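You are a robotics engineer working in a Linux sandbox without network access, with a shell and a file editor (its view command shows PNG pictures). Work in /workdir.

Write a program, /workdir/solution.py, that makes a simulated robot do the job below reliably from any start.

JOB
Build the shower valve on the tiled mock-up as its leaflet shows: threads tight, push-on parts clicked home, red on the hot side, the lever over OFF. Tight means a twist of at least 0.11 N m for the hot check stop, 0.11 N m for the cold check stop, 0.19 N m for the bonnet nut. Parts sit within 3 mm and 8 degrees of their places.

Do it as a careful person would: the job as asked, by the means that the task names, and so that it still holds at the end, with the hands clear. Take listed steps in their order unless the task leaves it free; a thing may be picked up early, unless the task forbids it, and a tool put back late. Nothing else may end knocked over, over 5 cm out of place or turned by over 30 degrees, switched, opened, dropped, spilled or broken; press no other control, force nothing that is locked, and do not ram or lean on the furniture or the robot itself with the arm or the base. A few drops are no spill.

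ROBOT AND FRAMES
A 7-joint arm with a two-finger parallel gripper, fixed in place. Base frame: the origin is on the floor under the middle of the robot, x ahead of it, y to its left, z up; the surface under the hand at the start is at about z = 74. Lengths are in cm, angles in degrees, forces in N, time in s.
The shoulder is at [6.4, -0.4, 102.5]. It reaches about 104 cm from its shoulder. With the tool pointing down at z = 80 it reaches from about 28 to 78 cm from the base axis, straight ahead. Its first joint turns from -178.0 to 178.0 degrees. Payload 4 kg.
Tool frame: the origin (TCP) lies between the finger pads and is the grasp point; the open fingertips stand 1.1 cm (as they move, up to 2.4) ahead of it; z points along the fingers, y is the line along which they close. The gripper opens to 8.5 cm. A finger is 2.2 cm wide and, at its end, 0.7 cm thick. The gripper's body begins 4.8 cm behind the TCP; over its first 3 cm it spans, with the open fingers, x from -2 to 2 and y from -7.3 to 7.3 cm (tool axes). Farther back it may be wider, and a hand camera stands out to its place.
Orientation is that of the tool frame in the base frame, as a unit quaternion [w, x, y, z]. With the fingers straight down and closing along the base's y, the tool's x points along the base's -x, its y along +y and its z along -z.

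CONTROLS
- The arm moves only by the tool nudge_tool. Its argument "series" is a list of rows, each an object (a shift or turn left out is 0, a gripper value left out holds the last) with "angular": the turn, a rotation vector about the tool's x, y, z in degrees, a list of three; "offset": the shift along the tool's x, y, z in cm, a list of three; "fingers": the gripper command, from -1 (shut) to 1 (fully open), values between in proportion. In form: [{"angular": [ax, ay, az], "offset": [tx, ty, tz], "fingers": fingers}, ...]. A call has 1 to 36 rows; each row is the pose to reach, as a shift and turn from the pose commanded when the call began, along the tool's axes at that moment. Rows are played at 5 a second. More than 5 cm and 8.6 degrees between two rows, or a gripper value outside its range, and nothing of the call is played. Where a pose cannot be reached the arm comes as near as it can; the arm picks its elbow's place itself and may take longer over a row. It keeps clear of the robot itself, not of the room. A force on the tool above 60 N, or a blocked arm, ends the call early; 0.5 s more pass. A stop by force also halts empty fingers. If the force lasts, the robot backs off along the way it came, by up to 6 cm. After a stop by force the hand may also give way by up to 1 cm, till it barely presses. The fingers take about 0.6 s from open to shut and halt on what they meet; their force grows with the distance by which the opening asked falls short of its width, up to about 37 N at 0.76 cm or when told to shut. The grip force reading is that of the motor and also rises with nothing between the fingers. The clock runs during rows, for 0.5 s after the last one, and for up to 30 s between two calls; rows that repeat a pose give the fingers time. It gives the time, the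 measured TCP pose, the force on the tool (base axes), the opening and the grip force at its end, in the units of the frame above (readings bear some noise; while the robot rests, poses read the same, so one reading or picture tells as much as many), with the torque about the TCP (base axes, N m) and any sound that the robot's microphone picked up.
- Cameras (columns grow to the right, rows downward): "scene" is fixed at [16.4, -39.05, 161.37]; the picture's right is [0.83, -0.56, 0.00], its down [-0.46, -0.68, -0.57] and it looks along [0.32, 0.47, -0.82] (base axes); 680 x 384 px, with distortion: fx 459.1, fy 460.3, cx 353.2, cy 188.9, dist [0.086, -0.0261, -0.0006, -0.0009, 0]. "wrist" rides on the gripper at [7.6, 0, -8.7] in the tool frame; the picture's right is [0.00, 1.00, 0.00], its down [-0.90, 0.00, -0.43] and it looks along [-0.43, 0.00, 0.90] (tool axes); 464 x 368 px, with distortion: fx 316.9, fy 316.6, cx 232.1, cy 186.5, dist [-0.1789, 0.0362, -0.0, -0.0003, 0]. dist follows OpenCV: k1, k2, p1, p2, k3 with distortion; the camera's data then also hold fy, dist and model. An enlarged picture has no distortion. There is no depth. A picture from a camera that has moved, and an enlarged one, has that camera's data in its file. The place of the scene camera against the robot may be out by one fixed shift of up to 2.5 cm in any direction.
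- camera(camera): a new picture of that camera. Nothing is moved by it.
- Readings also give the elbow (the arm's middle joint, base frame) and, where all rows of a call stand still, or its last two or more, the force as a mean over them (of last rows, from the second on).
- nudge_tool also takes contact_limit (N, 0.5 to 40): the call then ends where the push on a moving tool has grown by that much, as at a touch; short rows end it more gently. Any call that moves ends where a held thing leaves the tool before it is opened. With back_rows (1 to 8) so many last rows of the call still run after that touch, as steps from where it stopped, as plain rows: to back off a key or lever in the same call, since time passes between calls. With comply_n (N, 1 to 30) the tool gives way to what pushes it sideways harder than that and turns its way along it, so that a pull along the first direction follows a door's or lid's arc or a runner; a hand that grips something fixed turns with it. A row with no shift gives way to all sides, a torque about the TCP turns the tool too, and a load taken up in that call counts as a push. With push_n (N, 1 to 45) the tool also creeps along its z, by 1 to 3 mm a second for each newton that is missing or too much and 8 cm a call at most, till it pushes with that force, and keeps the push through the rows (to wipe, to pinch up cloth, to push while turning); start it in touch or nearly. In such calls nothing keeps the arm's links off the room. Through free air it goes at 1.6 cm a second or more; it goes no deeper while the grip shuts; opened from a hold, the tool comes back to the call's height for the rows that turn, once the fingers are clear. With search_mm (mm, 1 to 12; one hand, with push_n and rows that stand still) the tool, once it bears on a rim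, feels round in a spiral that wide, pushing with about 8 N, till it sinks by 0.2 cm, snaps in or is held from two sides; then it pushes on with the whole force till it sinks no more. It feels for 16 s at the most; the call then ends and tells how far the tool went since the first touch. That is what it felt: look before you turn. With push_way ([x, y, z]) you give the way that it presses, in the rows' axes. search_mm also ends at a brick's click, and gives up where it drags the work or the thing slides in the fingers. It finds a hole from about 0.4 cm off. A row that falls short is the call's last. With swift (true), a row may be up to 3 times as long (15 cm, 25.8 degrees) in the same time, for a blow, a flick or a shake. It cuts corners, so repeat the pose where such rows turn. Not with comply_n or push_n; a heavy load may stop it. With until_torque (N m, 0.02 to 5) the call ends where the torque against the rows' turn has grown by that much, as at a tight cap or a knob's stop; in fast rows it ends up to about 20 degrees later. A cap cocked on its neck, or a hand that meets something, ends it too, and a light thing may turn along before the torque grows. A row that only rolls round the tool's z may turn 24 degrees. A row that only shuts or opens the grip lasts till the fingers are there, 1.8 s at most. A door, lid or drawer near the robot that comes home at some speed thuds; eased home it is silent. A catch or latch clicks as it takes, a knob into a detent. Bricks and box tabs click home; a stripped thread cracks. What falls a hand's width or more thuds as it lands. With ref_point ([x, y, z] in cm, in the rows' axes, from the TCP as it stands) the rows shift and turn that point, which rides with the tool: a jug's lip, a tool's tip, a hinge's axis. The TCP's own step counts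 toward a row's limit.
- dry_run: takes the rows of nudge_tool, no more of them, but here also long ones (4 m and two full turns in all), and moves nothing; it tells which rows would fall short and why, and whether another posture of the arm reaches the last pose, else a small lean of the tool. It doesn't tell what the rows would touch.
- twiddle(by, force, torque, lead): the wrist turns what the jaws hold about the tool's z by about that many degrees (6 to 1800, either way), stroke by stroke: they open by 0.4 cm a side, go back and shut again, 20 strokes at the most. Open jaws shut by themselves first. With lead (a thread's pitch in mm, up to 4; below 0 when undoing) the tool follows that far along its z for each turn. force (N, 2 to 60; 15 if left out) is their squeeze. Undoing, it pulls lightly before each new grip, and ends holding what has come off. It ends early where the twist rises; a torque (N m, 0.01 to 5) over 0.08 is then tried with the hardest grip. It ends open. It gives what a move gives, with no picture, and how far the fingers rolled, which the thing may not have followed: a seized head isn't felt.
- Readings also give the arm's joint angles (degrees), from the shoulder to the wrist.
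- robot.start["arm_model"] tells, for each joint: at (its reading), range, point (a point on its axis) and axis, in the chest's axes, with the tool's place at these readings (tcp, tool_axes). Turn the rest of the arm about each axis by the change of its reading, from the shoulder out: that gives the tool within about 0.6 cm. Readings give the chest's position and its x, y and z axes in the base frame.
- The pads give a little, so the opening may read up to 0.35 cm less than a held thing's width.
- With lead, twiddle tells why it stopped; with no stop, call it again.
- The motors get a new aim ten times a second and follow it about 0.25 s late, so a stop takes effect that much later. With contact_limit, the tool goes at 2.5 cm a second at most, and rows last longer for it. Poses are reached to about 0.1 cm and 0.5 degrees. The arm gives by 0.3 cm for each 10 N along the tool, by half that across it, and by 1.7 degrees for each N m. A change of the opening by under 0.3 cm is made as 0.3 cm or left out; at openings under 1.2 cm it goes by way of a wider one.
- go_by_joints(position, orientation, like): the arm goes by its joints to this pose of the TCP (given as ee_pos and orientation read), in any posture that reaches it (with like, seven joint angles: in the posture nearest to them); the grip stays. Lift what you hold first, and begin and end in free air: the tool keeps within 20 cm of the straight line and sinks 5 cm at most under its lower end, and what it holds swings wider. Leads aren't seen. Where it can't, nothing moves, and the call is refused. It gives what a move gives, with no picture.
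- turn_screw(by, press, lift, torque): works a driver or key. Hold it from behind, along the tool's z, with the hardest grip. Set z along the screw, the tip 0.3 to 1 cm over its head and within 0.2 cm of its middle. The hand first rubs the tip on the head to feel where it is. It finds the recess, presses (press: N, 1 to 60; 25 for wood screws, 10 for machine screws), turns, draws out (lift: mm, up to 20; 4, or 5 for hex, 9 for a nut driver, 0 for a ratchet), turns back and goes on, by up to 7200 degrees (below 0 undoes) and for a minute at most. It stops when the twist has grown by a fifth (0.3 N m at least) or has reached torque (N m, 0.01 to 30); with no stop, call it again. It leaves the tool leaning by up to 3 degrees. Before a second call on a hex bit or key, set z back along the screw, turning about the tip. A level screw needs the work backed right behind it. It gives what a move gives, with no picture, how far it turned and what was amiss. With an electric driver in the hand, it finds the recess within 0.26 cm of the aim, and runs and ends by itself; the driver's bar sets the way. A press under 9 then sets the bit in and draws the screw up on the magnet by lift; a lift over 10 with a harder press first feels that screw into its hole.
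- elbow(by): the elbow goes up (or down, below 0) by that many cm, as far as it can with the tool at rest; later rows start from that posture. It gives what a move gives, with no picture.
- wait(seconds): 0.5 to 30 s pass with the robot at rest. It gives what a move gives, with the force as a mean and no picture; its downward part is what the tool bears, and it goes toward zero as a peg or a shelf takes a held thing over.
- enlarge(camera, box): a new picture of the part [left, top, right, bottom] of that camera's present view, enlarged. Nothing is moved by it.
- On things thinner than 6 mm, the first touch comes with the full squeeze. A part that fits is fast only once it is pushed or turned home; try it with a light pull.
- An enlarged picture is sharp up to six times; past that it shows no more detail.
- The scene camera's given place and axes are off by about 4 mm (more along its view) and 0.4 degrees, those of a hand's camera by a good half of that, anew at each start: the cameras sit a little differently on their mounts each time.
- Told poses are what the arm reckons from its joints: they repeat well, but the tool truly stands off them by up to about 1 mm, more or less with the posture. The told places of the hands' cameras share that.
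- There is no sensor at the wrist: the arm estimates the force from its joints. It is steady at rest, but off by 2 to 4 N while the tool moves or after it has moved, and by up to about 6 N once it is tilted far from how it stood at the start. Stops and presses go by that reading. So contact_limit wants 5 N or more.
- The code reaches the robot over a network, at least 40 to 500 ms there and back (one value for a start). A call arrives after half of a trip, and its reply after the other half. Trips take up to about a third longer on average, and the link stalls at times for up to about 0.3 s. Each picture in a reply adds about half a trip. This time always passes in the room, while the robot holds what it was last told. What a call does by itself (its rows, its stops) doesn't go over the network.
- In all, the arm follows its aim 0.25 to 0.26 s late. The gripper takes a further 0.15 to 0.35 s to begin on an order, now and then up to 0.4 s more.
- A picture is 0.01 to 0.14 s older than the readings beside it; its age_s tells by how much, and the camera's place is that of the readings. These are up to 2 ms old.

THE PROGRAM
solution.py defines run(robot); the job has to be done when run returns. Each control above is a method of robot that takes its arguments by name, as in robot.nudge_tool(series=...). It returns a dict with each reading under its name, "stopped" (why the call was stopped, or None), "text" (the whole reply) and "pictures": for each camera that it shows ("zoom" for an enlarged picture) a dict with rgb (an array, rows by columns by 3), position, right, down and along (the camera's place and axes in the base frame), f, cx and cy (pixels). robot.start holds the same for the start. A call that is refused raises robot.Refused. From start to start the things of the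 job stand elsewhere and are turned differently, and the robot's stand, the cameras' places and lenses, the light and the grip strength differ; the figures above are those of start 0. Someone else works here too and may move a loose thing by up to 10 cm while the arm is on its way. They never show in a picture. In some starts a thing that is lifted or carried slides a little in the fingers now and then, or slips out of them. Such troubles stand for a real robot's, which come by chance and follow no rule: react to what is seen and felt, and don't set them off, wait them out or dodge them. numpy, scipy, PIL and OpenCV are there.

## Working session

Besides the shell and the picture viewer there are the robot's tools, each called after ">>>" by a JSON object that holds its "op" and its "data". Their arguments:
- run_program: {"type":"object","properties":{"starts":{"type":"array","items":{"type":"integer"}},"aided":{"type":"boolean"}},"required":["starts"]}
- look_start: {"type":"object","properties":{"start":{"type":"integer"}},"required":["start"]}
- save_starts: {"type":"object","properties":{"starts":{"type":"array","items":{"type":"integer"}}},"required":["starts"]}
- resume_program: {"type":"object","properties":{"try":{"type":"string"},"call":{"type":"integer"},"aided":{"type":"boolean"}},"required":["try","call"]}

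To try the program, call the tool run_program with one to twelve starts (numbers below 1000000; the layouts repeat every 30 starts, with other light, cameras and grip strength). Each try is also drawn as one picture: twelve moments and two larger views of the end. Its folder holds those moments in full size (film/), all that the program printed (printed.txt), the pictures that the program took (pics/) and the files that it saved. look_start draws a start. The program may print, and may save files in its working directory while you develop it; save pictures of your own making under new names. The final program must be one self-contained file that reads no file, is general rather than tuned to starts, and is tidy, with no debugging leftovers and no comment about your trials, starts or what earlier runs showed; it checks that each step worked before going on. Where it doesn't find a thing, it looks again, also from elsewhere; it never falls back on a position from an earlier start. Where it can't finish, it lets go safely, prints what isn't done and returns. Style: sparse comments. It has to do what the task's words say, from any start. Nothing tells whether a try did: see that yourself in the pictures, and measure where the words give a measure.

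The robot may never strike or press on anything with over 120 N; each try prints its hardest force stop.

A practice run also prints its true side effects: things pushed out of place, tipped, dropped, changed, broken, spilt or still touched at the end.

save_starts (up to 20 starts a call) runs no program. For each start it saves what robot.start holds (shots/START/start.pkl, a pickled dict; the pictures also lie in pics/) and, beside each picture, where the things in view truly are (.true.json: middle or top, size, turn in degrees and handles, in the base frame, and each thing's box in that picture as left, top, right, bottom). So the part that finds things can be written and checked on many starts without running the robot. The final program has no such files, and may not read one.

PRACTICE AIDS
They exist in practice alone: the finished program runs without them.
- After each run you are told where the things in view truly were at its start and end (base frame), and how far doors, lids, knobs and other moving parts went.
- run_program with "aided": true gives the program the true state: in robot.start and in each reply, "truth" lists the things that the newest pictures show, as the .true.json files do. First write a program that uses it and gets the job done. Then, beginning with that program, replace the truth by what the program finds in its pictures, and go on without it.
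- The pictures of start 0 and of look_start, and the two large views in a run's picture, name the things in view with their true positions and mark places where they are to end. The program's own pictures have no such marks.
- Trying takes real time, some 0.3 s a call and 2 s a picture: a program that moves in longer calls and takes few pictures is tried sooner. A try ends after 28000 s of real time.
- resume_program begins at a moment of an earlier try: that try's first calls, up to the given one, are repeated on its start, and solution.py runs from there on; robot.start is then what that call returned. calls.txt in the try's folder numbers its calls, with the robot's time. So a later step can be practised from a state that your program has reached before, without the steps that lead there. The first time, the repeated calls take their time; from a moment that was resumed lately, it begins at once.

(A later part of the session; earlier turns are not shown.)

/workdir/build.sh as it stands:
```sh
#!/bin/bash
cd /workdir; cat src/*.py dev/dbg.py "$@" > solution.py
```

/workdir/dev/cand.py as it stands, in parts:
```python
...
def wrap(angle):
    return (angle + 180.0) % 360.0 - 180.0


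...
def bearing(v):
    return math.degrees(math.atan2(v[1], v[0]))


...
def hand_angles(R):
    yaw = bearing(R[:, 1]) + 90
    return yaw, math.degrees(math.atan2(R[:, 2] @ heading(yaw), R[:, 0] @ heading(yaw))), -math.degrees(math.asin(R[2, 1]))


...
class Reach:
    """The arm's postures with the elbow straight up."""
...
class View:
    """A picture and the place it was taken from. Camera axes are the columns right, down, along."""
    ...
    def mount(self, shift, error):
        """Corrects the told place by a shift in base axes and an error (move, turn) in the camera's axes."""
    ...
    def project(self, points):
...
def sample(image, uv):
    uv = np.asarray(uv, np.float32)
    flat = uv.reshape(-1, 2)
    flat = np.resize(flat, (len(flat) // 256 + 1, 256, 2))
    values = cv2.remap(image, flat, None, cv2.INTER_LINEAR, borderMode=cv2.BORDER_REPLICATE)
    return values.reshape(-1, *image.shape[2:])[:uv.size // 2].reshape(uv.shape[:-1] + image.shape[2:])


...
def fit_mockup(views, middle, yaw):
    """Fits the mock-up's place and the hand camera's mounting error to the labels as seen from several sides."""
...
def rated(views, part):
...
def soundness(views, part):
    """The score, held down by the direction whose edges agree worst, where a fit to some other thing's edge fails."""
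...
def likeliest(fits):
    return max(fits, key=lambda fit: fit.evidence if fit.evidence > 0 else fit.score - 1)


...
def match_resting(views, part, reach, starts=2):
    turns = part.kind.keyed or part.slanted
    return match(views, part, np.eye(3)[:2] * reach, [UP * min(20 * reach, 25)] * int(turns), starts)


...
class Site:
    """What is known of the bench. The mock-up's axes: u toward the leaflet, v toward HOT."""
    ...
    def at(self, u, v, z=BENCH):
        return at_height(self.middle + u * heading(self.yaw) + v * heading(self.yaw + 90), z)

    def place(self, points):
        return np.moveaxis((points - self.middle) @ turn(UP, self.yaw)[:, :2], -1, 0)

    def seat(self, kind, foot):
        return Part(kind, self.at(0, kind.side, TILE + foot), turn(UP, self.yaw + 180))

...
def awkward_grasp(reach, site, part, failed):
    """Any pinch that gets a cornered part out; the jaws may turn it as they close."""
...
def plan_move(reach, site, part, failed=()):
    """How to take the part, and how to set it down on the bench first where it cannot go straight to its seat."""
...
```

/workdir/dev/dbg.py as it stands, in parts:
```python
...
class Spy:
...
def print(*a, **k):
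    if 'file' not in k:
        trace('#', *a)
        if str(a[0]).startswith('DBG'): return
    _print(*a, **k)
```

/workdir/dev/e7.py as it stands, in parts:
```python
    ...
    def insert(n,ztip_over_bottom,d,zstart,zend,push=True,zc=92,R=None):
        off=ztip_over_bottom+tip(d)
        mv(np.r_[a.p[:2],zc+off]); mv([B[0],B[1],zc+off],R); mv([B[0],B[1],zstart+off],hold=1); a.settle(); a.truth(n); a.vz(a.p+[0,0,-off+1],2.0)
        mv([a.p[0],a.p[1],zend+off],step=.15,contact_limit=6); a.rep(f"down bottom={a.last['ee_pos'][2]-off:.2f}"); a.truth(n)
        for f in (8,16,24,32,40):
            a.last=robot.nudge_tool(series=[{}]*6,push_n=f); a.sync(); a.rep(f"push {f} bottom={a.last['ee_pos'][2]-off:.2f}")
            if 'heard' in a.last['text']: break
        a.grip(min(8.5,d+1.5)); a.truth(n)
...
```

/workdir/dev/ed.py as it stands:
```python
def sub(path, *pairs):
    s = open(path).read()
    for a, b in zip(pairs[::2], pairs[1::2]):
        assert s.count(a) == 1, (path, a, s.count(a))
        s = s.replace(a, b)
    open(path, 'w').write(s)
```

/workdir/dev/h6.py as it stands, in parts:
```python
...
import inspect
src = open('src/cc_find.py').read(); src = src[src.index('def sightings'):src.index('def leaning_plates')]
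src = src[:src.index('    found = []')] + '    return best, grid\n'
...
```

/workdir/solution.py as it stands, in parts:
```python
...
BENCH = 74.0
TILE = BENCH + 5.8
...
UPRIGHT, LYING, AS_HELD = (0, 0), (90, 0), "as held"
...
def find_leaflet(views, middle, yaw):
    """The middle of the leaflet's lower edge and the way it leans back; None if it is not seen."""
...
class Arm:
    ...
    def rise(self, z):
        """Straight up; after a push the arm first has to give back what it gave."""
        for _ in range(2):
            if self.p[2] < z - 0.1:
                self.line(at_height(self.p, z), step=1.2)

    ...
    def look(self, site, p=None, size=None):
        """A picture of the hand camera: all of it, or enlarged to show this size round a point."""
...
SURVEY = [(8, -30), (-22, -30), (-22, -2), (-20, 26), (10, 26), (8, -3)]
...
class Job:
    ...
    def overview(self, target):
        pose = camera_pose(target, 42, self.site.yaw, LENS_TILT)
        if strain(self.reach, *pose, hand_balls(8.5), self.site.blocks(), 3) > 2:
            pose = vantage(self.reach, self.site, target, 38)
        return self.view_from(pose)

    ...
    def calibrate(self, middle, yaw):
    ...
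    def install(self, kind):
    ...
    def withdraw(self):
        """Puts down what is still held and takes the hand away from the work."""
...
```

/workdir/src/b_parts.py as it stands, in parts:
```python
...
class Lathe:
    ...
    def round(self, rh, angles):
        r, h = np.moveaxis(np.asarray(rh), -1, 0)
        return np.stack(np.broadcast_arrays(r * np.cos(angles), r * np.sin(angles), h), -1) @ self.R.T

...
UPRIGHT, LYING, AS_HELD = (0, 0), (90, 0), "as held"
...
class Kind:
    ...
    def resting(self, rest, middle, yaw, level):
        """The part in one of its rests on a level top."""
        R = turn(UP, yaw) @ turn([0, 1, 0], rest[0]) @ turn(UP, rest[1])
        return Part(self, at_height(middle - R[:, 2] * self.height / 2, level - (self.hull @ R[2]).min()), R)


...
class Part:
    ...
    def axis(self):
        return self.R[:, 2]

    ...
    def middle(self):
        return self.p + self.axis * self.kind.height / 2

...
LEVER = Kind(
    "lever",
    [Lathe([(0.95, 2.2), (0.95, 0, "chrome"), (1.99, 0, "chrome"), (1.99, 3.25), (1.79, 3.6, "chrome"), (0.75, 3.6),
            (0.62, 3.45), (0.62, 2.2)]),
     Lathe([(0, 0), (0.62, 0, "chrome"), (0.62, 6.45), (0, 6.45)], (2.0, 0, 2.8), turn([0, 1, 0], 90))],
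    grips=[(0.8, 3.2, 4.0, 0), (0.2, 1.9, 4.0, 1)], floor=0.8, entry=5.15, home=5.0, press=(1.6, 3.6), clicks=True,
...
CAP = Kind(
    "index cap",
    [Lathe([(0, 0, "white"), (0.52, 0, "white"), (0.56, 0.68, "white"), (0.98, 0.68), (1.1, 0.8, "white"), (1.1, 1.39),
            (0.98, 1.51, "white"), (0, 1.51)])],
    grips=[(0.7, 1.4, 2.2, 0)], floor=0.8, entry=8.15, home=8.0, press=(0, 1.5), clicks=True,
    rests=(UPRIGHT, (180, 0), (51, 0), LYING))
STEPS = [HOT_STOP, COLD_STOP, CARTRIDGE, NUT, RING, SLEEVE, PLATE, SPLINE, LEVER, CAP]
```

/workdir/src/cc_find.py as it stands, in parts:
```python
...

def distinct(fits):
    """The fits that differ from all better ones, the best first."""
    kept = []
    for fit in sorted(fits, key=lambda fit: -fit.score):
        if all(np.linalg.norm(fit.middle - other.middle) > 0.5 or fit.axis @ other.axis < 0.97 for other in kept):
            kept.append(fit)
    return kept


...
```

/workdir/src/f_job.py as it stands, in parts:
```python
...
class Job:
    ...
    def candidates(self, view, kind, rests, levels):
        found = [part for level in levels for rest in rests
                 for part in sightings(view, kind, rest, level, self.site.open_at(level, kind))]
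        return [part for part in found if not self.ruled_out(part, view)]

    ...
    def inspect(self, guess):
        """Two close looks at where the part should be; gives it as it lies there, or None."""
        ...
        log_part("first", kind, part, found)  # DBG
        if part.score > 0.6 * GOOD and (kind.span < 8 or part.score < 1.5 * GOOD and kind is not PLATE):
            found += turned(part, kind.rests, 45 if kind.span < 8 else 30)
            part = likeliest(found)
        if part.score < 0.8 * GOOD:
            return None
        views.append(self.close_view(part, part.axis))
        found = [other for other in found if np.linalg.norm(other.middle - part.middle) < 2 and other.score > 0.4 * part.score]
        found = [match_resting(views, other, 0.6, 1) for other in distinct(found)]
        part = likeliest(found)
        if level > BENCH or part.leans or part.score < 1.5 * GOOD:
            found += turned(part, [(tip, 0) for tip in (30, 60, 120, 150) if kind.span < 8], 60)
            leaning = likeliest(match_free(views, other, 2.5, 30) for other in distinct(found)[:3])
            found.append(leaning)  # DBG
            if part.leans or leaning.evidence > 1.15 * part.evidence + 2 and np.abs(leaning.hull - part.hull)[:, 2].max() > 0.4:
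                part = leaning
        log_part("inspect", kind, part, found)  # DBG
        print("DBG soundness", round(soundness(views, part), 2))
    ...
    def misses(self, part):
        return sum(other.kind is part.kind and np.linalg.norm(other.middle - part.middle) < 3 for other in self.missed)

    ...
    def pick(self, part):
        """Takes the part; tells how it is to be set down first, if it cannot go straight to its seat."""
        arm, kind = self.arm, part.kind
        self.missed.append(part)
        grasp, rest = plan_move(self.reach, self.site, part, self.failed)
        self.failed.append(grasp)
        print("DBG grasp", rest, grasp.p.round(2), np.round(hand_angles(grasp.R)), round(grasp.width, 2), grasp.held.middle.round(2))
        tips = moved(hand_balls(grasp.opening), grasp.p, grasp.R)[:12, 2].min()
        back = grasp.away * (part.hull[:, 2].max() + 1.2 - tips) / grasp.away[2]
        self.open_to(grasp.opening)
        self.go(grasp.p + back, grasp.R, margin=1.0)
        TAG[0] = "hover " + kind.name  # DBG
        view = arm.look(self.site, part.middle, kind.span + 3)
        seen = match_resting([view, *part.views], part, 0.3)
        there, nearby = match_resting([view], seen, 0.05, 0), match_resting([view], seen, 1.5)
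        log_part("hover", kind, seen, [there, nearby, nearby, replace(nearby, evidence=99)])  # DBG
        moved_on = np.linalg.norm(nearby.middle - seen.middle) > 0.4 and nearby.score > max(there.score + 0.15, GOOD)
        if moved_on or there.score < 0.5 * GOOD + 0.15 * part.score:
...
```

```bash
cd /workdir && cat dev/dbg.py | head -150; ls shots | tr '\n' ' '; nproc; ls -t dev/*.py | head -12
```

```text
import pickle, time
LOG = {"views": [], "calls": []}
def trace(*a):
    with open('trace.txt', 'a') as f: print(*a, file=f)
def log_call(arm, name, arguments):
    r = arm.reply
    ex = [l[:260] for l in r['text'].split('\n') if not l.startswith(('time_s','ee_pos','orientation','contact_force','torque','gripper_w','grip_force','joint','elbow','chest','mean force'))]
    a = {k: v for k, v in arguments.items() if k not in ('series', 'position', 'orientation', 'like', 'push_way')}
    trace(' ', r['time_s'], name[:5], len(arguments.get('series', [])), a or '', r['ee_pos'], np.round(hand_angles(arm.measured()[1]), 1).tolist(), 'F', r['contact_force'], 'w', r['gripper_width'], 'j', np.round(r['joint angles']).astype(int).tolist(), ex or '')
TAG = [None]
LAST = {}
def log_view(arm, view, picture):
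    held = arm.load and (arm.load.kind.name, arm.load.p, arm.load.R)
    rec = dict(picture={k: v for k, v in picture.items() if k != 'rgb'}, png=cv2.imencode('.png', picture['rgb'])[1], reading=view.reading, opening=view.opening, shift=arm.shift, error=arm.error, tag=TAG[0], truth=LAST.get('truth'), t=arm.reply['time_s'], held=held, tile=view.site and view.site.tile, built=view.site and {k.name: (b.p, b.R) for k, b in view.site.built.items()}, loose=view.site and {k.name: (b.p, b.R) for k, b in view.site.loose.items()})
    with open('views.pkl', 'ab') as f: pickle.dump(rec, f)
    LOG['views'].append(0)
    trace('  view', len(LOG['views']) - 1, TAG[0])
def true_of(kind):
    for t in LAST.get('all', {}).values():
        if t['name'].endswith(kind.name): return t
def log_part(what, kind, part, found=()):
    t = true_of(kind); s = ''
    if part:
        with open('fits.pkl', 'ab') as f: pickle.dump((len(LOG['views']) - 1, what, kind.name, part.p, part.R, part.score), f)
        s = f"{part.score:.2f}/{part.evidence:.1f} at {part.middle.round(2)} tip {math.degrees(math.acos(np.clip(part.axis[2], -1, 1))):.0f} yaw {bearing(part.R[:, 0] if kind.keyed else part.axis):.0f}"
        s += ' others ' + str(sorted({(round(f.evidence), round(f.score, 2), round(float(f.axis[2])), round(bearing(f.axis) / 30) * 30 * (abs(f.axis[2]) < .5).item()) for f in found}, reverse=True)[1:5]).replace(' ', '') if found else ''
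    trace('*', what, kind.name, s, '| true', t and (t['centre'], t['yaw'], t['tilt']))
def log_held(held, view, *fits):
    for f in fits:
        with open('fits.pkl', 'ab') as g: pickle.dump((len(LOG['views']) - 1, 'held', f.kind.name, f.p, f.R, f.score), g)
    t = true_of(held.kind)
    trace('* held', held.kind.name, *[f"{f.score:.2f}/{f.evidence:.1f} d {(f.middle - held.middle).round(2)} w {rotvec(f.R @ held.R.T).round(1)}" for f in fits], 'at', fits[0].out_of(*view.tool).middle.round(2), '| true', t and (t['centre'], t['yaw'], t['tilt']))
class Spy:
    def __init__(s, robot): s._r = robot; s.start = robot.start; s.Refused = robot.Refused; s._note(robot.start)
    def _note(s, r):
        LAST['truth'] = r.get('truth')
        for t in r.get('truth') or []: LAST.setdefault('all', {})[t['name']] = t
    def __getattr__(s, n):
        f = getattr(s._r, n)
        def g(**k):
            r = f(**k)
            if r.get('pictures'): s._note(r)
            return r
        return g
_print = print
def print(*a, **k):
    if 'file' not in k:
        trace('#', *a)
        if str(a[0]).startswith('DBG'): return
    _print(*a, **k)
0 1 10 11 12 13 14 15 16 17 18 19 2 200 201 202 203 204 205 206 207 208 209 210 211 212 213 214 215 216 217 218 219 220 221 222 223 224 225 226 227 228 229 230 231 232 233 234 235 236 237 238 239 240 241 242 243 244 245 246 247 248 249 250 251 252 253 254 255 256 257 258 259 260 261 262 263 264 265 266 267 268 269 270 271 272 273 274 275 276 277 278 279 280 281 282 283 284 285 286 287 288 289 290 291 292 293 294 295 296 297 298 299 3 300 301 302 303 304 305 306 307 308 309 310 311 312 313 314 315 316 317 318 319 320 321 322 323 324 325 326 327 328 329 330 331 332 333 334 335 336 337 338 339 340 341 342 343 344 345 346 347 348 349 350 351 352 353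 354 355 356 357 358 359 4 5 6 7 8 9 2
dev/final_v4.py
dev/sweep.py
dev/mock4.py
dev/cand.py
dev/mock3.py
dev/mock2.py
dev/mock1.py
dev/final_v3.py
dev/slips.py
dev/corner.py
dev/p6.py
dev/pipe2.py
```

```bash
cd /workdir && cat > dev/lv.py <<'EOF'
import sys, json, glob, pickle, types, time, math
import numpy as np, cv2
from PIL import Image
np.set_printoptions(precision=2, suppress=True, linewidth=200)
def load(path=None):
    L = types.ModuleType('L'); sys.modules['L'] = L
    src = open(path).read() if path else ''.join(l for f in sorted(glob.glob('/workdir/src/*.py')) for l in open(f) if 'DBG' not in l)
    exec(compile(src, 'L', 'exec'), L.__dict__); return L
def view(L, name, site=None, opening=8.5, run='051_start538'):
    f = f'/workdir/runs/{run}/pics/{name}'
    pic = json.load(open(f + '.json')); pic['rgb'] = np.array(Image.open(f + '.png').convert('RGB'))
    v = L.View(pic).mount(np.zeros(3), np.zeros(6)); v.reading, v.opening, v.site = v.tool[0], opening, site
    return v
def setup(L):
    mid, yaw = np.array([55.2, -36.8, L.TILE]), -45.0
    site = L.Site(mid, yaw)
    vs = [view(L, f'{n:03d}_wrist', site) for n in (11, 13, 16, 19, 21, 24, 28, 30)]
    mid, yaw, shift, error = L.fit_mockup(vs, mid, yaw)
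    site = L.Site(mid, yaw)
    spots = np.array([site.at(u, v, L.TILE) for u in (-6, 6) for v in (-6, -3, 3, 6)])
    site.tile = np.median([L.sample(v.log, v.project(spots)) for v in vs[3:6]], axis=(0, 1))
    for k in L.STEPS[:8]: site.built[k] = site.seat(k, k.home)
    site.loose[L.CAP] = L.CAP.resting(L.UPRIGHT, np.array([37.1, -38.5, 0]), 0, L.BENCH)
    return site, shift, error
if __name__ == '__main__':
    L = load(); site, shift, error = setup(L); print(site.middle, site.yaw, shift, error)
    reach = L.Reach(pickle.load(open('/workdir/shots/208/start.pkl', 'rb')))
    for names in (('389_zoom', '391_zoom'), ('404_zoom', '407_zoom'), ('421_zoom', '423_zoom'), ('432_zoom', '434_zoom')):
        vs = [view(L, n, site).mount(shift, error) for n in names]
        fits = [L.match_resting(vs, L.LEVER.resting(L.UPRIGHT, np.array([x, y, 0]), a, L.BENCH), 1.0) for a in (180, 200, 220) for x, y in ((46.6, -26.2), (47.6, -25.2), (48.4, -25))]
        f = L.likeliest(fits)
        print(names, f.middle, site.place(f.middle), 'yaw', round(L.bearing(f.R[:, 0]) - site.yaw), 'score', round(f.score, 2), round(f.evidence, 1), 'sound', round(L.soundness(vs, f), 2), [round(L.rated([v], f).score, 2) for v in vs])
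        t = time.time(); g, rest = L.plan_move(reach, site, f)
        print('  plan', rest, g.p, np.round(L.hand_angles(g.R)), 'w', round(g.width, 2), round(g.opening, 2), round(time.time() - t, 1), 's')
EOF
python3 dev/lv.py
```

```text
[ 55.22 -36.85  79.8 ] -44.99250880373626 [0. 0. 0.] [ 0.03  0.09 -0.05  0.13 -0.32 -0.16]
('389_zoom', '391_zoom') [ 46.74 -26.53  75.8 ] [-13.29   1.3 ] yaw -119 score 0.51 32.7 sound 0.48 [0.47, 0.55]
  plan None [ 46.68 -26.31  77.14] [-30.   8.  -8.] w 4.0 5.5 7.5 s
('404_zoom', '407_zoom') [ 47.77 -25.88  75.8 ] [-13.02   2.49] yaw -120 score 0.51 31.7 sound 0.47 [0.45, 0.56]
  plan None [ 47.1  -25.46  77.16] [-20.   8.  -8.] w 4.0 4.7 18.9 s
('421_zoom', '423_zoom') [ 48.45 -25.25  75.8 ] [-12.99   3.41] yaw -111 score 0.53 33.8 sound 0.46 [0.47, 0.59]
  plan None [ 48.83 -23.42  77.86] [-70.  24. -28.] w 4.0 5.5 33.1 s
('432_zoom', '434_zoom') [ 48.44 -25.28  75.8 ] [-12.97   3.39] yaw -111 score 0.53 34.6 sound 0.48 [0.49, 0.58]
  plan None [ 48.8  -23.5   77.77] [-70.  24. -28.] w 4.0 4.7 27.5 s
```

```bash
cd /workdir && cat > dev/lv2.py <<'EOF'
import sys; sys.path.insert(0, 'dev')
from lv import *
L = load(); site, shift, error = setup(L)
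reach = L.Reach(pickle.load(open('/workdir/shots/208/start.pkl', 'rb')))
for n in ('389', '391', '394', '404', '407', '412', '421', '423', '432', '434', '529', '741', '963', '1209', '1222', '1228'):
    v = view(L, n + '_zoom', site); p, R = v.tool
    print(n, p, site.place(p), np.round(np.array(L.hand_angles(R)) - [site.yaw, 0, 0]))
EOF
python3 dev/lv2.py; awk '$1>=325 && $1<=385' runs/051_start538/calls.txt | tr '\n' ';'; grep -n "PLATE\b" src/f_job.py | head
```

```text
389 [ 48.06 -26.54  94.09] [-12.35   2.23] [40. 12. -0.]
391 [ 53.5  -16.87  89.79] [-15.34  12.92] [100. -24.   0.]
394 [ 46.58 -26.46  80.9 ] [-13.46   1.24] [175.  -8.   1.]
404 [ 47.85 -26.66  94.13] [-12.42   2.  ] [40. 12.  0.]
407 [ 54.36 -16.18  89.87] [-15.22  14.01] [100. -24.  -0.]
412 [ 47.26 -25.2   80.89] [-13.87   2.62] [-15.   8.   0.]
421 [ 49.03 -25.58  94.19] [-12.35   3.59] [60. 12.  0.]
423 [ 55.26 -15.58  89.96] [-15.01  15.07] [100. -24.   0.]
432 [ 49.64 -24.94  94.19] [-12.36   4.48] [60. 12.  0.]
434 [ 55.22 -15.63  90.  ] [-15.  15.] [100. -24.   0.]
529 [ 51.21 -22.54  82.45] [-12.95   7.28] [-25.  24. -28.]
741 [ 51.21 -22.53  82.6 ] [-12.96   7.3 ] [155. -24.  28.]
963 [ 47.81 -21.75  82.25] [-15.91   5.44] [ 35.  16. -28.]
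1209 [ 62.2  -25.05  87.17] [-3.4  13.29] [ 45. -16. -28.]
1222 [ 56.23 -35.73  95.8 ] [-0.08  1.5 ] [280. -10.   0.]
1228 [ 63.   -27.95  85.2 ] [-0.79 11.79] [75. 26. -0.]
325 866.6 s nudge_tool;326 868.6 s nudge_tool;327 869.7 s nudge_tool;328 871.1 s nudge_tool;329 872.8 s nudge_tool;330 877.0 s nudge_tool;331 880.1 s elbow;332 880.3 s enlarge;333 882.3 s nudge_tool;334 883.4 s nudge_tool;335 886.2 s nudge_tool;336 887.9 s nudge_tool;337 889.5 s nudge_tool;338 892.4 s nudge_tool;339 893.8 s elbow;340 895.2 s nudge_tool;341 896.3 s nudge_tool;342 898.3 s nudge_tool;343 899.8 s nudge_tool;344 901.5 s nudge_tool;345 902.6 s nudge_tool;346 903.6 s nudge_tool;347 904.5 s nudge_tool;348 906.4 s nudge_tool;349 908.6 s nudge_tool;350 908.8 s enlarge;351 919.8 s nudge_tool;352 920.1 s enlarge;353 928.9 s nudge_tool;354 932.0 s nudge_tool;355 932.3 s enlarge;356 934.6 s nudge_tool;357 935.7 s nudge_tool;358 937.7 s nudge_tool;359 939.2 s nudge_tool;360 940.4 s nudge_tool;361 942.0 s nudge_tool;362 943.6 s nudge_tool;363 946.4 s nudge_tool;364 949.1 s nudge_tool;365 949.4 s enlarge;366 960.9 s nudge_tool;367 961.1 s enlarge;368 971.6 s nudge_tool;369 973.9 s nudge_tool;370 976.7 s nudge_tool;371 978.0 s elbow;372 978.3 s enlarge;373 980.4 s nudge_tool;374 981.5 s nudge_tool;375 982.6 s nudge_tool;376 984.6 s nudge_tool;377 985.9 s nudge_tool;378 987.4 s nudge_tool;379 988.8 s nudge_tool;380 991.9 s nudge_tool;381 992.2 s enlarge;382 1005.6 s nudge_tool;383 1005.9 s enlarge;384 1012.5 s nudge_tool;385 1012.7 s camera;5:SEARCH_ORDER = [PLATE, CARTRIDGE, NUT, RING, HOT_STOP, COLD_STOP, CAP, LEVER, SLEEVE, SPLINE]
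85:        if kind is PLATE and all(part.score < 1.5 * GOOD for part in found):
94:        others = [other for other in self.site.loose.values() if other.kind not in (part.kind, PLATE) and close(other)]
139:        if part.score > 0.6 * GOOD and (kind.span < 8 or part.score < 1.5 * GOOD and kind is not PLATE):
318:            if PLATE not in site.built and max(abs(u), abs(v)) > TILE_HALF and held.kind.span < 4:
324:            if arm.load.axis @ held.axis < 0.994 and held.kind is not PLATE:
```

```bash
cd /workdir && cat > dev/lv3.py <<'EOF'
import sys; sys.path.insert(0, 'dev')
from lv import *
L = load(); site, shift, error = setup(L)
reach = L.Reach(pickle.load(open('/workdir/shots/208/start.pkl', 'rb')))
def show(f, vs=None):
    return f and f"uv {site.place(f.middle)} z {f.middle[2]:.1f} tip {math.degrees(math.acos(np.clip(f.axis[2], -1, 1))):.0f} yaw {L.wrap(L.bearing(f.R[:, 0]) - site.yaw):.0f} score {f.score:.2f} ev {f.evidence:.1f}" + (f" sound {L.soundness(vs, f):.2f}" if vs else '')
job = L.Job.__new__(L.Job); job.site, job.reach, job.checked, job.missed, job.failed = site, reach, [], [], []
built = dict(site.built); site.built = {L.VALVE: built[L.VALVE]}
sv = [view(L, f'{n:03d}_wrist', site).mount(shift, error) for n in (33, 35, 38, 40, 43, 45)]
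found = [p for v in sv for p in job.candidates(v, L.LEVER, L.LEVER.rests[:1], [L.BENCH])]
for f in sorted(found, key=lambda f: -f.score)[:5]: print('survey', show(f))
guess = max(found, key=lambda part: part.score * sum(o.score ** 2 for o in found if np.linalg.norm(o.middle - part.middle) < 1))
site.built = built
for names in (('389', '391'), ('404', '407'), ('421', '423'), ('432', '434')):
    vs = [view(L, n + '_zoom', site).mount(shift, error) for n in names]; it = iter(vs)
    job.close_view = lambda *a: next(it)
    t = time.time(); part = job.inspect(guess); print(names, show(part, vs), round(time.time() - t))
    if part:
        g, rest = L.plan_move(reach, site, part, job.failed); job.failed.append(g)
        print('  plan', rest, site.place(g.p), np.round(np.array(L.hand_angles(g.R)) - [site.yaw, 0, 0]), 'w', round(g.width, 2), round(g.opening, 2))
        guess = part
EOF
python3 dev/lv3.py
```

```text
survey uv [-13.32   1.35] z 75.8 tip 0 yaw -122 score 0.44 ev 13.9
survey uv [-13.26   1.33] z 75.8 tip 0 yaw 90 score 0.39 ev 7.7
survey uv [-13.33   1.46] z 75.8 tip 0 yaw -132 score 0.35 ev 7.4
survey uv [25.65 29.93] z 75.8 tip 0 yaw 10 score 0.29 ev 4.3
survey uv [ 11.65 -22.27] z 75.8 tip 0 yaw -145 score 0.27 ev 3.2
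('389', '391') uv [-13.3    1.29] z 75.8 tip 0 yaw -12 score 0.49 ev 23.9 sound 0.41 13
  plan None [-13.46   1.3 ] [175.  -8.  -0.] w 4.0 5.5
('404', '407') uv [-13.02   2.49] z 75.8 tip 0 yaw -61 score 0.49 ev 24.8 sound 0.39 10
  plan None [-13.76   2.69] [-15.   8.  -0.] w 4.0 5.5
('421', '423') uv [-12.98   3.41] z 75.8 tip 0 yaw 17 score 0.50 ev 24.7 sound 0.46 9
  plan None [-13.14   3.43] [175.  -8.  -0.] w 4.0 5.5
('432', '434') uv [-12.98   3.39] z 75.8 tip 0 yaw -111 score 0.54 ev 35.2 sound 0.49 3
  plan None [-13.98   4.91] [-25.  24. -28.] w 4.0 4.7
```

```bash
cd /workdir && cp -r src dev/src_v4 && python3 - <<'EOF'
import sys; sys.path.insert(0, 'dev')
from ed import sub
sub('src/cc_find.py', '''def distinct(fits):
    """The fits that differ from all better ones, the best first."""
    kept = []
    for fit in sorted(fits, key=lambda fit: -fit.score):
        if all(np.linalg.norm(fit.middle - other.middle) > 0.5 or fit.axis @ other.axis < 0.97 for other in kept):
            kept.append(fit)
    return kept
''', '''def distinct(fits, by_spin=False):
    """The fits that differ from all better ones in their place, their axis or, if asked, their spin; the best first."""
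    kept, axes = [], [0, 2] if by_spin else [2]
    for fit in sorted(fits, key=lambda fit: -fit.score):
        if all(np.linalg.norm(fit.middle - other.middle) > 0.5 or (fit.R * other.R).sum(0)[axes].min() < 0.97 for other in kept):
            kept.append(fit)
    return kept
''')
sub('src/f_job.py', "for other in distinct(found)]\n        part = likeliest(found)", "for other in distinct(found, kind.keyed)]\n        part = likeliest(found)")
EOF
grep -n "distinct(" src/*.py | cut -c1-170; python3 dev/lv3.py
```

```text
src/cc_find.py:131:def distinct(fits, by_spin=False):
src/f_job.py:146:        found = [match_resting(views, other, 0.6, 1) for other in distinct(found, kind.keyed)]
src/f_job.py:150:            leaning = likeliest(match_free(views, other, 2.5, 30) for other in distinct(found)[:3])
src/f_job.py:191:                         for guess in distinct(found)[:4] if guess.score > 0.7 * GOOD]
src/f_job.py:192:                for guess in distinct(found):
survey uv [-13.32   1.35] z 75.8 tip 0 yaw -122 score 0.44 ev 13.9
survey uv [-13.26   1.33] z 75.8 tip 0 yaw 90 score 0.39 ev 7.7
survey uv [-13.33   1.46] z 75.8 tip 0 yaw -132 score 0.35 ev 7.4
survey uv [25.65 29.93] z 75.8 tip 0 yaw 10 score 0.29 ev 4.3
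survey uv [ 11.65 -22.27] z 75.8 tip 0 yaw -145 score 0.27 ev 3.2
('389', '391') uv [-13.29   1.31] z 75.8 tip 0 yaw -119 score 0.51 ev 32.7 sound 0.48 13
  plan None [-13.49   1.42] [15.  8. -8.] w 4.0 5.5
('404', '407') uv [-13.02   2.49] z 75.8 tip 0 yaw -120 score 0.51 ev 31.5 sound 0.47 11
  plan None [-13.87   2.46] [205.  -8.  15.] w 4.0 4.7
('421', '423') uv [-12.99   3.41] z 75.8 tip 0 yaw -111 score 0.52 ev 33.5 sound 0.46 12
  plan None [-14.01   4.98] [-25.  24. -28.] w 4.0 5.5
('432', '434') uv [-12.98   3.39] z 75.8 tip 0 yaw -111 score 0.54 ev 35.2 sound 0.49 3
  plan None [-13.98   4.91] [155. -24.  28.] w 4.0 4.7
```

```bash
cd /workdir && cat > dev/lv4.py <<'EOF'
import sys; sys.path.insert(0, 'dev')
from lv import *
L = load(); site, shift, error = setup(L)
reach = L.Reach(pickle.load(open('/workdir/shots/208/start.pkl', 'rb')))
for u, v, a in ((-13.3, 1.3, -119), (-13.0, 3.4, -111), (-13.0, 3.4, -92), (-13.1, 0, 95), (13.6, 1, 79)):
    part = L.LEVER.resting(L.UPRIGHT, site.at(u, v), site.yaw + a, L.BENCH)
    t = time.time(); g, rest = L.plan_move(reach, site, part)
    print((u, v, a), 'plan', rest, site.place(g.p), round(g.p[2], 1), np.round(np.array(L.hand_angles(g.R)) - [site.yaw, 0, 0]), 'w', round(g.width, 2), round(g.opening, 2), round(time.time() - t))
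    t = time.time()
    try:
        g = L.awkward_grasp(reach, site, part, [])
        print('    awkward', site.place(g.p), round(g.p[2], 1), np.round(np.array(L.hand_angles(g.R)) - [site.yaw, 0, 0]), 'w', round(g.width, 2), round(g.opening, 2), 'in part', (g.p - part.p) @ part.R, round(time.time() - t))
    except L.Trouble as e: print('    ', e)
EOF
python3 dev/lv4.py
```

```text
(-13.3, 1.3, -119) plan None [-13.5    1.41] 77.1 [15.  8. -8.] w 4.0 5.5 7
    awkward [-16.96  -5.31] 78.2 [60.  0. -0.] w 1.28 2.07 in part [7.56 0.   4.2 ] 1
(-13.0, 3.4, -111) plan None [-14.03   4.97] 77.9 [-25.  24. -28.] w 4.0 5.5 26
    awkward [-15.72  -3.68] 78.2 [75.  0. -0.] w 1.42 2.21 in part [ 7.59 -0.    4.2 ] 1
(-13.0, 3.4, -92) plan None [-14.5    4.52] 77.9 [ -5.  24. -28.] w 4.0 5.5 23
    awkward [-13.76  -3.49] 78.8 [270.  16.  14.] w 1.27 2.06 in part [ 6.91 -0.52  4.79] 2
(-13.1, 0, 95) plan None [-14.38  -1.36] 77.9 [15. 24. 28.] w 4.0 5.5 23
    awkward [-14.28   9.5 ] 78.6 [ 90.  -4. -14.] w 1.21 2.0 in part [9.56 0.35 4.58] 1
Traceback (most recent call last):
  File "/workdir/dev/lv4.py", line 7, in <module>
    t = time.time(); g, rest = L.plan_move(reach, site, part)
                               ~~~~~~~~~~~^^^^^^^^^^^^^^^^^^^
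  File "L", line 1315, in plan_move
  File "L", line 1272, in awkward_grasp
L.Trouble: the hand cannot take it where it lies
```

```bash
cd /workdir && grep -l "resume\|arm_model" dev/*.py | grep -v final | head; ls runs | grep -i -v "^[0-9]*_start[0-9]*$" | head; python3 - <<'EOF'
import sys; sys.path.insert(0, 'dev')
from ed import sub
sub('src/f_job.py', '''        self.missed.append(part)
        grasp, rest = plan_move(self.reach, self.site, part, self.failed)
        self.failed.append(grasp)
''', '''        self.missed.append(part)
        if kind is LEVER and self.misses(part) % 2 == 0:  # its hub was missed, so the handle may offer more room
            grasp, rest = awkward_grasp(self.reach, self.site, part, self.failed), AS_HELD
        else:
            grasp, rest = plan_move(self.reach, self.site, part, self.failed)
        self.failed.append(grasp)
''')
EOF
sed -n '/def pick/,/return rest/p' src/f_job.py | cut -c1-150; python3 - <<'EOF'
import pickle
s = pickle.load(open('/workdir/shots/208/start.pkl','rb'))
print({k: (v if k not in ('pictures','text') else '...') for k, v in s.items()})
EOF
```

```text
dev/cand.py
dev/lib0.py
dev/p2.py
dev/t3.py
    def pick(self, part):
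        """Takes the part; tells how it is to be set down first, if it cannot go straight to its seat."""
        arm, kind = self.arm, part.kind
        self.missed.append(part)
        if kind is LEVER and self.misses(part) % 2 == 0:  # its hub was missed, so the handle may offer more room
            grasp, rest = awkward_grasp(self.reach, self.site, part, self.failed), AS_HELD
        else:
            grasp, rest = plan_move(self.reach, self.site, part, self.failed)
        self.failed.append(grasp)
        print("DBG grasp", rest, grasp.p.round(2), np.round(hand_angles(grasp.R)), round(grasp.width, 2), grasp.held.middle.round(2))
        tips = moved(hand_balls(grasp.opening), grasp.p, grasp.R)[:12, 2].min()
        back = grasp.away * (part.hull[:, 2].max() + 1.2 - tips) / grasp.away[2]
        self.open_to(grasp.opening)
        self.go(grasp.p + back, grasp.R, margin=1.0)
        TAG[0] = "hover " + kind.name  # DBG
        view = arm.look(self.site, part.middle, kind.span + 3)
        seen = match_resting([view, *part.views], part, 0.3)
        there, nearby = match_resting([view], seen, 0.05, 0), match_resting([view], seen, 1.5)
        log_part("hover", kind, seen, [there, nearby, nearby, replace(nearby, evidence=99)])  # DBG
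        moved_on = np.linalg.norm(nearby.middle - seen.middle) > 0.4 and nearby.score > max(there.score + 0.15, GOOD)
        if moved_on or there.score < 0.5 * GOOD + 0.15 * part.score:
            raise Trouble("it is not where it was")
        swing = turn(UP, bearing(seen.axis) - bearing(part.axis) if part.slanted else 0)
        p, R, part = seen.middle + swing @ (grasp.p - part.middle), swing @ grasp.R, seen
        arm.settle(p + back, R)
        if arm.touch(p, step=0.5):
            raise Trouble("the fingers met something on their way down")
        arm.settle(p, R)
        arm.fingers(0)
        if arm.width < 0.5 or rest != AS_HELD and abs(arm.width - grasp.width + 0.05) > 0.35:
            raise Trouble(f"the jaws closed to {arm.width:.1f} cm")
        arm.load, arm.held_width, arm.sounds = grasp.held, arm.width, ""
        if kind.keyed and rest != AS_HELD:
            spin = angle_about(grasp.held.axis, grasp.held.R[:, 0], part.into(p, R).R[:, 0])
            arm.load = grasp.held.shifted(0, grasp.held.axis * spin)
        del self.site.loose[kind]
        self.missed, self.failed = [], []
        out = self.site.way_out(part)
        print("DBG out", out.round(2))
        caught = out.any() and arm.line(arm.p + out + UP * 0.2, step=0.5, contact_limit=30)
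        if caught or arm.line(arm.p + UP * 2.5, step=0.8, contact_limit=30):
            self.let_go()
            raise Trouble("it does not lift")
        return rest
{'stopped': None, 'text': '...', 'time_s': 0.0, 'ee_pos': [22.05, -40.37, 103.11], 'orientation': [0.001, 0.0, 1.0, 0.001], 'contact_force': [0.0, 0.0, 0.0], 'torque': [0.0, 0.0, 0.0], 'gripper_width': 8.53, 'grip_force': 0.0, 'joint angles': [-68.4, 18.2, 0.3, 87.3, -0.2, 74.5, -111.3], 'elbow': [10.29, -12.39, 142.4], 'chest position': [0.02, -0.01, 102.49], 'chest axes': [[1.0, 0.0002, 0.0], [-0.0002, 1.0, 0.0], [0.0, 0.0, 1.0]], 'pictures': '...', 'arm_model': {'at': [-68.39, 18.22, 0.26, 87.28, -0.19, 74.52, -111.34], 'range': [[-175.0, 175.0], [-126.0, 126.0], [-175.0, 175.0], [2.0, 145.0], [-175.0, 175.0], [-117.0, 117.0], [-175.0, 175.0]], 'point': [[6.0, 0.0, -12.84], [5.5, -0.2, 0.0], [7.33, -6.55, 19.98], [10.35, -12.43, 39.97], [18.25, -30.91, 34.4], [21.98, -40.41, 31.57], [22.02, -40.39, 14.82]], 'axis': [[0.0, 0.0, 1.0], [0.9297, 0.3683, 0.0], [-0.1151, 0.2906, -0.9499], [0.9313, 0.3643, -0.0014], [-0.3507, 0.8976, 0.2671], [0.9316, 0.3635, 0.0019], [-0.0016, -0.0009, 1.0]], 'slides': [False, False, False, False, False, False, False], 'tcp': [22.05, -40.37, 0.62], 'tool_axes': [[-1.0, 0.0004, -0.0016], [0.0004, 1.0, 0.0009], [0.0016, 0.0009, -1.0]]}}
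```

```bash
cd /workdir && python3 - <<'EOF'
import pickle
s = pickle.load(open('/workdir/shots/208/start.pkl','rb'))
open('dev/lvh.py', 'w').write('''

# practice only: goes on with the lever from a moment of an earlier try
def run(robot):
    start = dict(robot.start); start.update(arm_model=%r)
    start["pictures"] = robot.camera(camera="wrist")["pictures"]
    robot = Spy(robot); robot.start = start
    job = Job(robot); arm = job.arm
    arm.rise(100)
    job.calibrate(np.array([55.2, -36.8, TILE]), -45.0); site = job.site
    for k in STEPS[:8]: site.built[k] = site.seat(k, k.home)
    site.leaflet = find_leaflet([job.overview(site.at(u, v)) for u, v in (SURVEY[0], SURVEY[4], SURVEY[5])], site.middle, site.yaw)
    site.loose[CAP] = CAP.resting(UPRIGHT, np.array([37.1, -38.5, 0]), 0, BENCH)
    site.loose[LEVER] = LEVER.resting(UPRIGHT, site.at(-13.2, 2.3), site.yaw - 120, BENCH)
    job.install(LEVER); job.install(CAP); job.withdraw(); print("built")
''' % (s['arm_model'],))
EOF
./build.sh dev/lvh.py; python3 -m py_compile solution.py
```

```text
(no output)
```

>>> {"op": "resume_program", "data": {"try": "051_start538", "call": 380}}

```text
start 538: the program crashed; ended at 1021 s after 20 calls; force stops 0; side effects: none; picture: runs/052_start538/film.png
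truly, at the start (base frame, cm): scald limit ring middle [30.6, -39.7, 74.8], turned 54.0 degrees; chrome sleeve middle [55.0, -62.3, 76.5], turned -38.0 degrees; shower trim plate middle [57.6, -9.2, 75.6], turned -1.0 degrees; hot check stop middle [42.1, -61.3, 75.0], turned 147.0 degrees; cold check stop middle [47.2, -60.6, 75.0], turned -38.0 degrees; mixer cartridge middle [29.9, -57.9, 75.7], turned 120.0 degrees; bonnet nut middle [41.5, -50.3, 75.3], turned 54.0 degrees; handle spline middle [35.3, -46.5, 74.9], turned 156.0 degrees; shower lever middle [43.5, -27.3, 75.8], turned -75.0 degrees; index cap middle [37.1, -38.5, 74.7], turned -154.0 degrees
truly, at the end (base frame, cm): scald limit ring middle [55.2, -36.8, 83.3], turned 83.0 degrees; chrome sleeve middle [55.2, -36.8, 82.1], turned 1.0 degrees; shower trim plate middle [55.2, -36.8, 81.4], turned -135.0 degrees; mixer cartridge middle [55.2, -36.8, 82.2], turned -142.0 degrees; handle spline middle [55.2, -36.8, 86.0], turned -150.0 degrees; shower lever middle [45.4, -26.4, 75.8], turned -67.0 degrees; index cap middle [37.1, -38.5, 74.7], turned -154.0 degrees; shower valve leaflet middle [77.3, -46.2, 87.3], turned -134.0 degrees
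Traceback (most recent call last):
  File "solution.py", line 1885, in run
    job.calibrate(np.array([55.2, -36.8, TILE]), -45.0); site = job.site
    ~~~~~~~~~~~~~^^^^^^^^^^^^^^^^^^^^^^^^^^^^^^^^^^^^^^
  File "solution.py", line 1392, in calibrate
    middle, yaw, arm.shift, arm.error = fit_mockup(views, middle, yaw)
                                        ~~~~~~~~~~^^^^^^^^^^^^^^^^^^^^
  File "solution.py", line 545, in fit_mockup
    raise Trouble("the labels do not fit their pictures")
<run_path>.Trouble: the labels do not fit their pictures
```

```bash
cd /workdir && cp dev/final_v4.py solution.py; R=$(ls -dt runs/* | head -1); echo $R; grep "^[#*]" $R/trace.txt | cut -c1-230
```

```text
runs/052_start538
# DBG fit [ 5.518e+01 -3.674e+01 -4.496e+01 -6.000e-02  1.400e-01 -6.000e-02
```

```bash
cd /workdir && python3 - <<'EOF'
import sys; sys.path.insert(0, 'dev')
from lv import *
from ed import sub
L = load(); site, shift, error = setup(L)
sub('dev/lvh.py', "    job.calibrate(np.array([55.2, -36.8, TILE]), -45.0); site = job.site\n",
 f"    site = job.site = Site(np.array({site.middle.tolist()}), {site.yaw}); site.tile = np.array({site.tile.tolist()})\n"
 f"    v = arm.look(site); arm.shift = v.tool[0] - v.reading; arm.error = np.array({error.tolist()})\n")
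EOF
./build.sh dev/lvh.py; python3 -m py_compile solution.py
```

```text
(no output)
```

>>> {"op": "resume_program", "data": {"try": "051_start538", "call": 380}}

```text
start 538: the program ran to its end; ended at 1258 s after 128 calls; force stops 0; side effects: none; picture: runs/053_start538/film.png
truly, at the start (base frame, cm): scald limit ring middle [30.6, -39.7, 74.8], turned 54.0 degrees; chrome sleeve middle [55.0, -62.3, 76.5], turned -38.0 degrees; shower trim plate middle [57.6, -9.2, 75.6], turned -1.0 degrees; hot check stop middle [42.1, -61.3, 75.0], turned 147.0 degrees; cold check stop middle [47.2, -60.6, 75.0], turned -38.0 degrees; mixer cartridge middle [29.9, -57.9, 75.7], turned 120.0 degrees; bonnet nut middle [41.5, -50.3, 75.3], turned 54.0 degrees; handle spline middle [35.3, -46.5, 74.9], turned 156.0 degrees; shower lever middle [43.5, -27.3, 75.8], turned -75.0 degrees; index cap middle [37.1, -38.5, 74.7], turned -154.0 degrees
truly, at the end (base frame, cm): chrome sleeve middle [55.2, -36.8, 82.1], turned -3.0 degrees; shower trim plate middle [55.2, -36.9, 81.4], turned -135.0 degrees; shower lever middle [52.9, -34.5, 86.6], turned -135.0 degrees; index cap middle [55.2, -36.8, 88.6], turned 150.0 degrees
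lever: the jaws closed to 4.3 cm
built
```

```bash
cd /workdir && cp dev/final_v4.py solution.py; R=$(ls -dt runs/* | head -1); echo $R; grep "^[#*]" $R/trace.txt | cut -c1-230
```

```text
runs/053_start538
# DBG leaflet 0.3 [ 77.4 -46.   74. ] -134.0
* first lever 0.51/17.9 at [ 48.38 -25.12  75.8 ] tip 0 yaw -157 others [(12,0.45,-1,0),(11,0.43,0,-30),(9,0.36,1,0),(3,0.3,0,120)] | true None
* inspect lever 0.51/33.1 at [ 48.36 -25.16  75.8 ] tip 0 yaw -156 others [(20,0.43,-1,0),(3,0.26,0,-60),(-2,0.2,0,120)] | true None
# DBG soundness 0.48
# DBG grasp None [ 48.8  -24.24  77.86] [-40.  32. -28.] 4.0 [-1.01  0.    2.09]
* hover lever 0.51/46.5 at [ 48.37 -25.16  75.8 ] tip 0 yaw -156 others [(14,0.51,1,0)] | true None
# lever: the jaws closed to 4.3 cm
* first lever 0.50/17.1 at [ 48.31 -25.18  75.8 ] tip 0 yaw -167 others [(10,0.42,0,-60),(9,0.41,0,-30),(6,0.35,-1,0),(2,0.28,0,120)] | true None
* inspect lever 0.50/32.2 at [ 48.27 -25.19  75.8 ] tip 0 yaw -167 others [(14,0.37,-1,0),(9,0.31,0,-60)] | true None
# DBG soundness 0.46
# DBG grasp as held [ 39.19 -27.37  78.2 ] [15.  0. -0.] 1.25 [9.34 0.25 2.4 ]
* hover lever 0.49/41.1 at [ 48.28 -25.19  75.8 ] tip 0 yaw -165 others [(12,0.53,1,0)] | true None
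# DBG out [0. 0. 0.]
* first lever 0.55/21.2 at [ 28.43 -60.44  75.61] tip 0 yaw 114 others [(20,0.54,1,0),(19,0.52,1,0),(12,0.45,-1,0),(6,0.38,0,30)] | true None
* inspect lever 0.48/30.2 at [ 28.44 -60.51  75.82] tip 2 yaw 113 others [(27,0.45,1,0),(13,0.35,-1,0),(5,0.27,0,-150),(-3,0.19,0,30)] | true None
# DBG soundness 0.4
# DBG grasp None [ 28.44 -60.51  77.14] [-60.   0.  -0.] 4.0 [0.01 0.   1.32]
* hover lever 0.50/49.0 at [ 28.43 -60.52  75.82] tip 2 yaw 113 others [(18,0.54,1,0)] | true None
# DBG out [-0. -0. -0.]
* held lever 0.49/14.1 d [ 0.01  0.01 -0.05] w [-0.  -2.3  0. ] 0.56/17.6 d [-0.05  0.    0.03] w [ 0.  -2.   2.1] 0.56/17.5 d [-0.04  0.01  0.  ] w [ 0.  -2.6  1.4] at [ 55.23 -36.97  89.98] | true None
* held lever 0.48/13.3 d [-0.01 -0.    0.01] w [-0.  -0.3  0. ] 0.55/17.3 d [-0.03 -0.01  0.03] w [-0.  -0.9  1.5] 0.55/17.3 d [-0.03  0.    0.02] w [-0.  -0.9  1.6] at [ 55.26 -36.9   89.94] | true None
# DBG short [0.   0.01 1.85] 
# DBG searched [ 0.02 -0.03  0.08] 
* twist lever 0.61/23.9 at [ 55.22 -36.83  86.75] tip 0 yaw 135 | true None
# DBG touch 5.14
# DBG push 15 [55.19, -36.81, 90.92] [-1.8, 0.4, 14.7] 
# DBG push 25 [55.16, -36.8, 90.89] [-2.6, 0.9, 25.2] 
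# DBG push 35 [55.11, -36.75, 90.82] [-4.1, 2.0, 34.5] heard: snap
# DBG foot 5.02
* first index cap 0.90/11.5 at [ 37.13 -38.53  74.76] tip 0 yaw 0 others [(6,0.53,1,0),(6,0.46,-1,0),(-1,0.17,0,150)] | true None
* inspect index cap 0.81/20.3 at [ 37.11 -38.52  74.76] tip 0 yaw 0 others [(10,0.52,1,0),(5,0.35,1,0),(5,0.33,-1,0),(3,0.3,1,0)] | true None
# DBG soundness 0.8
# DBG grasp None [ 37.11 -38.52  77.22] [10.  0. -0.] 2.2 [0.   0.   2.47]
* hover index cap 0.83/30.9 at [ 37.12 -38.52  74.76] tip 0 yaw 0 others [(11,0.88,1,0)] | true None
# DBG out [-0. -0. -0.]
* held index cap 0.31/1.5 d [0.05 0.01 0.03] w [-0.  -0.1  0. ] 0.31/1.6 d [ 0.19  0.02 -0.17] w [ 0.   0.7 -0. ] 0.33/1.9 d [ 0.31  0.02 -0.31] w [ 0.   2.7 -0. ] at [ 55.29 -36.7   90.12] | true None
# DBG short [-0.01  0.02  0.05] 
# DBG touch 8.17
# DBG push 15 [55.21, -36.83, 91.82] [-0.4, 1.1, 14.0] 
# DBG push 25 [55.19, -36.81, 91.77] [-0.9, 1.8, 24.4] 
# DBG push 35 [55.21, -36.77, 91.67] [-2.9, 3.2, 35.1] heard: snap
# DBG foot 7.98
# built
```

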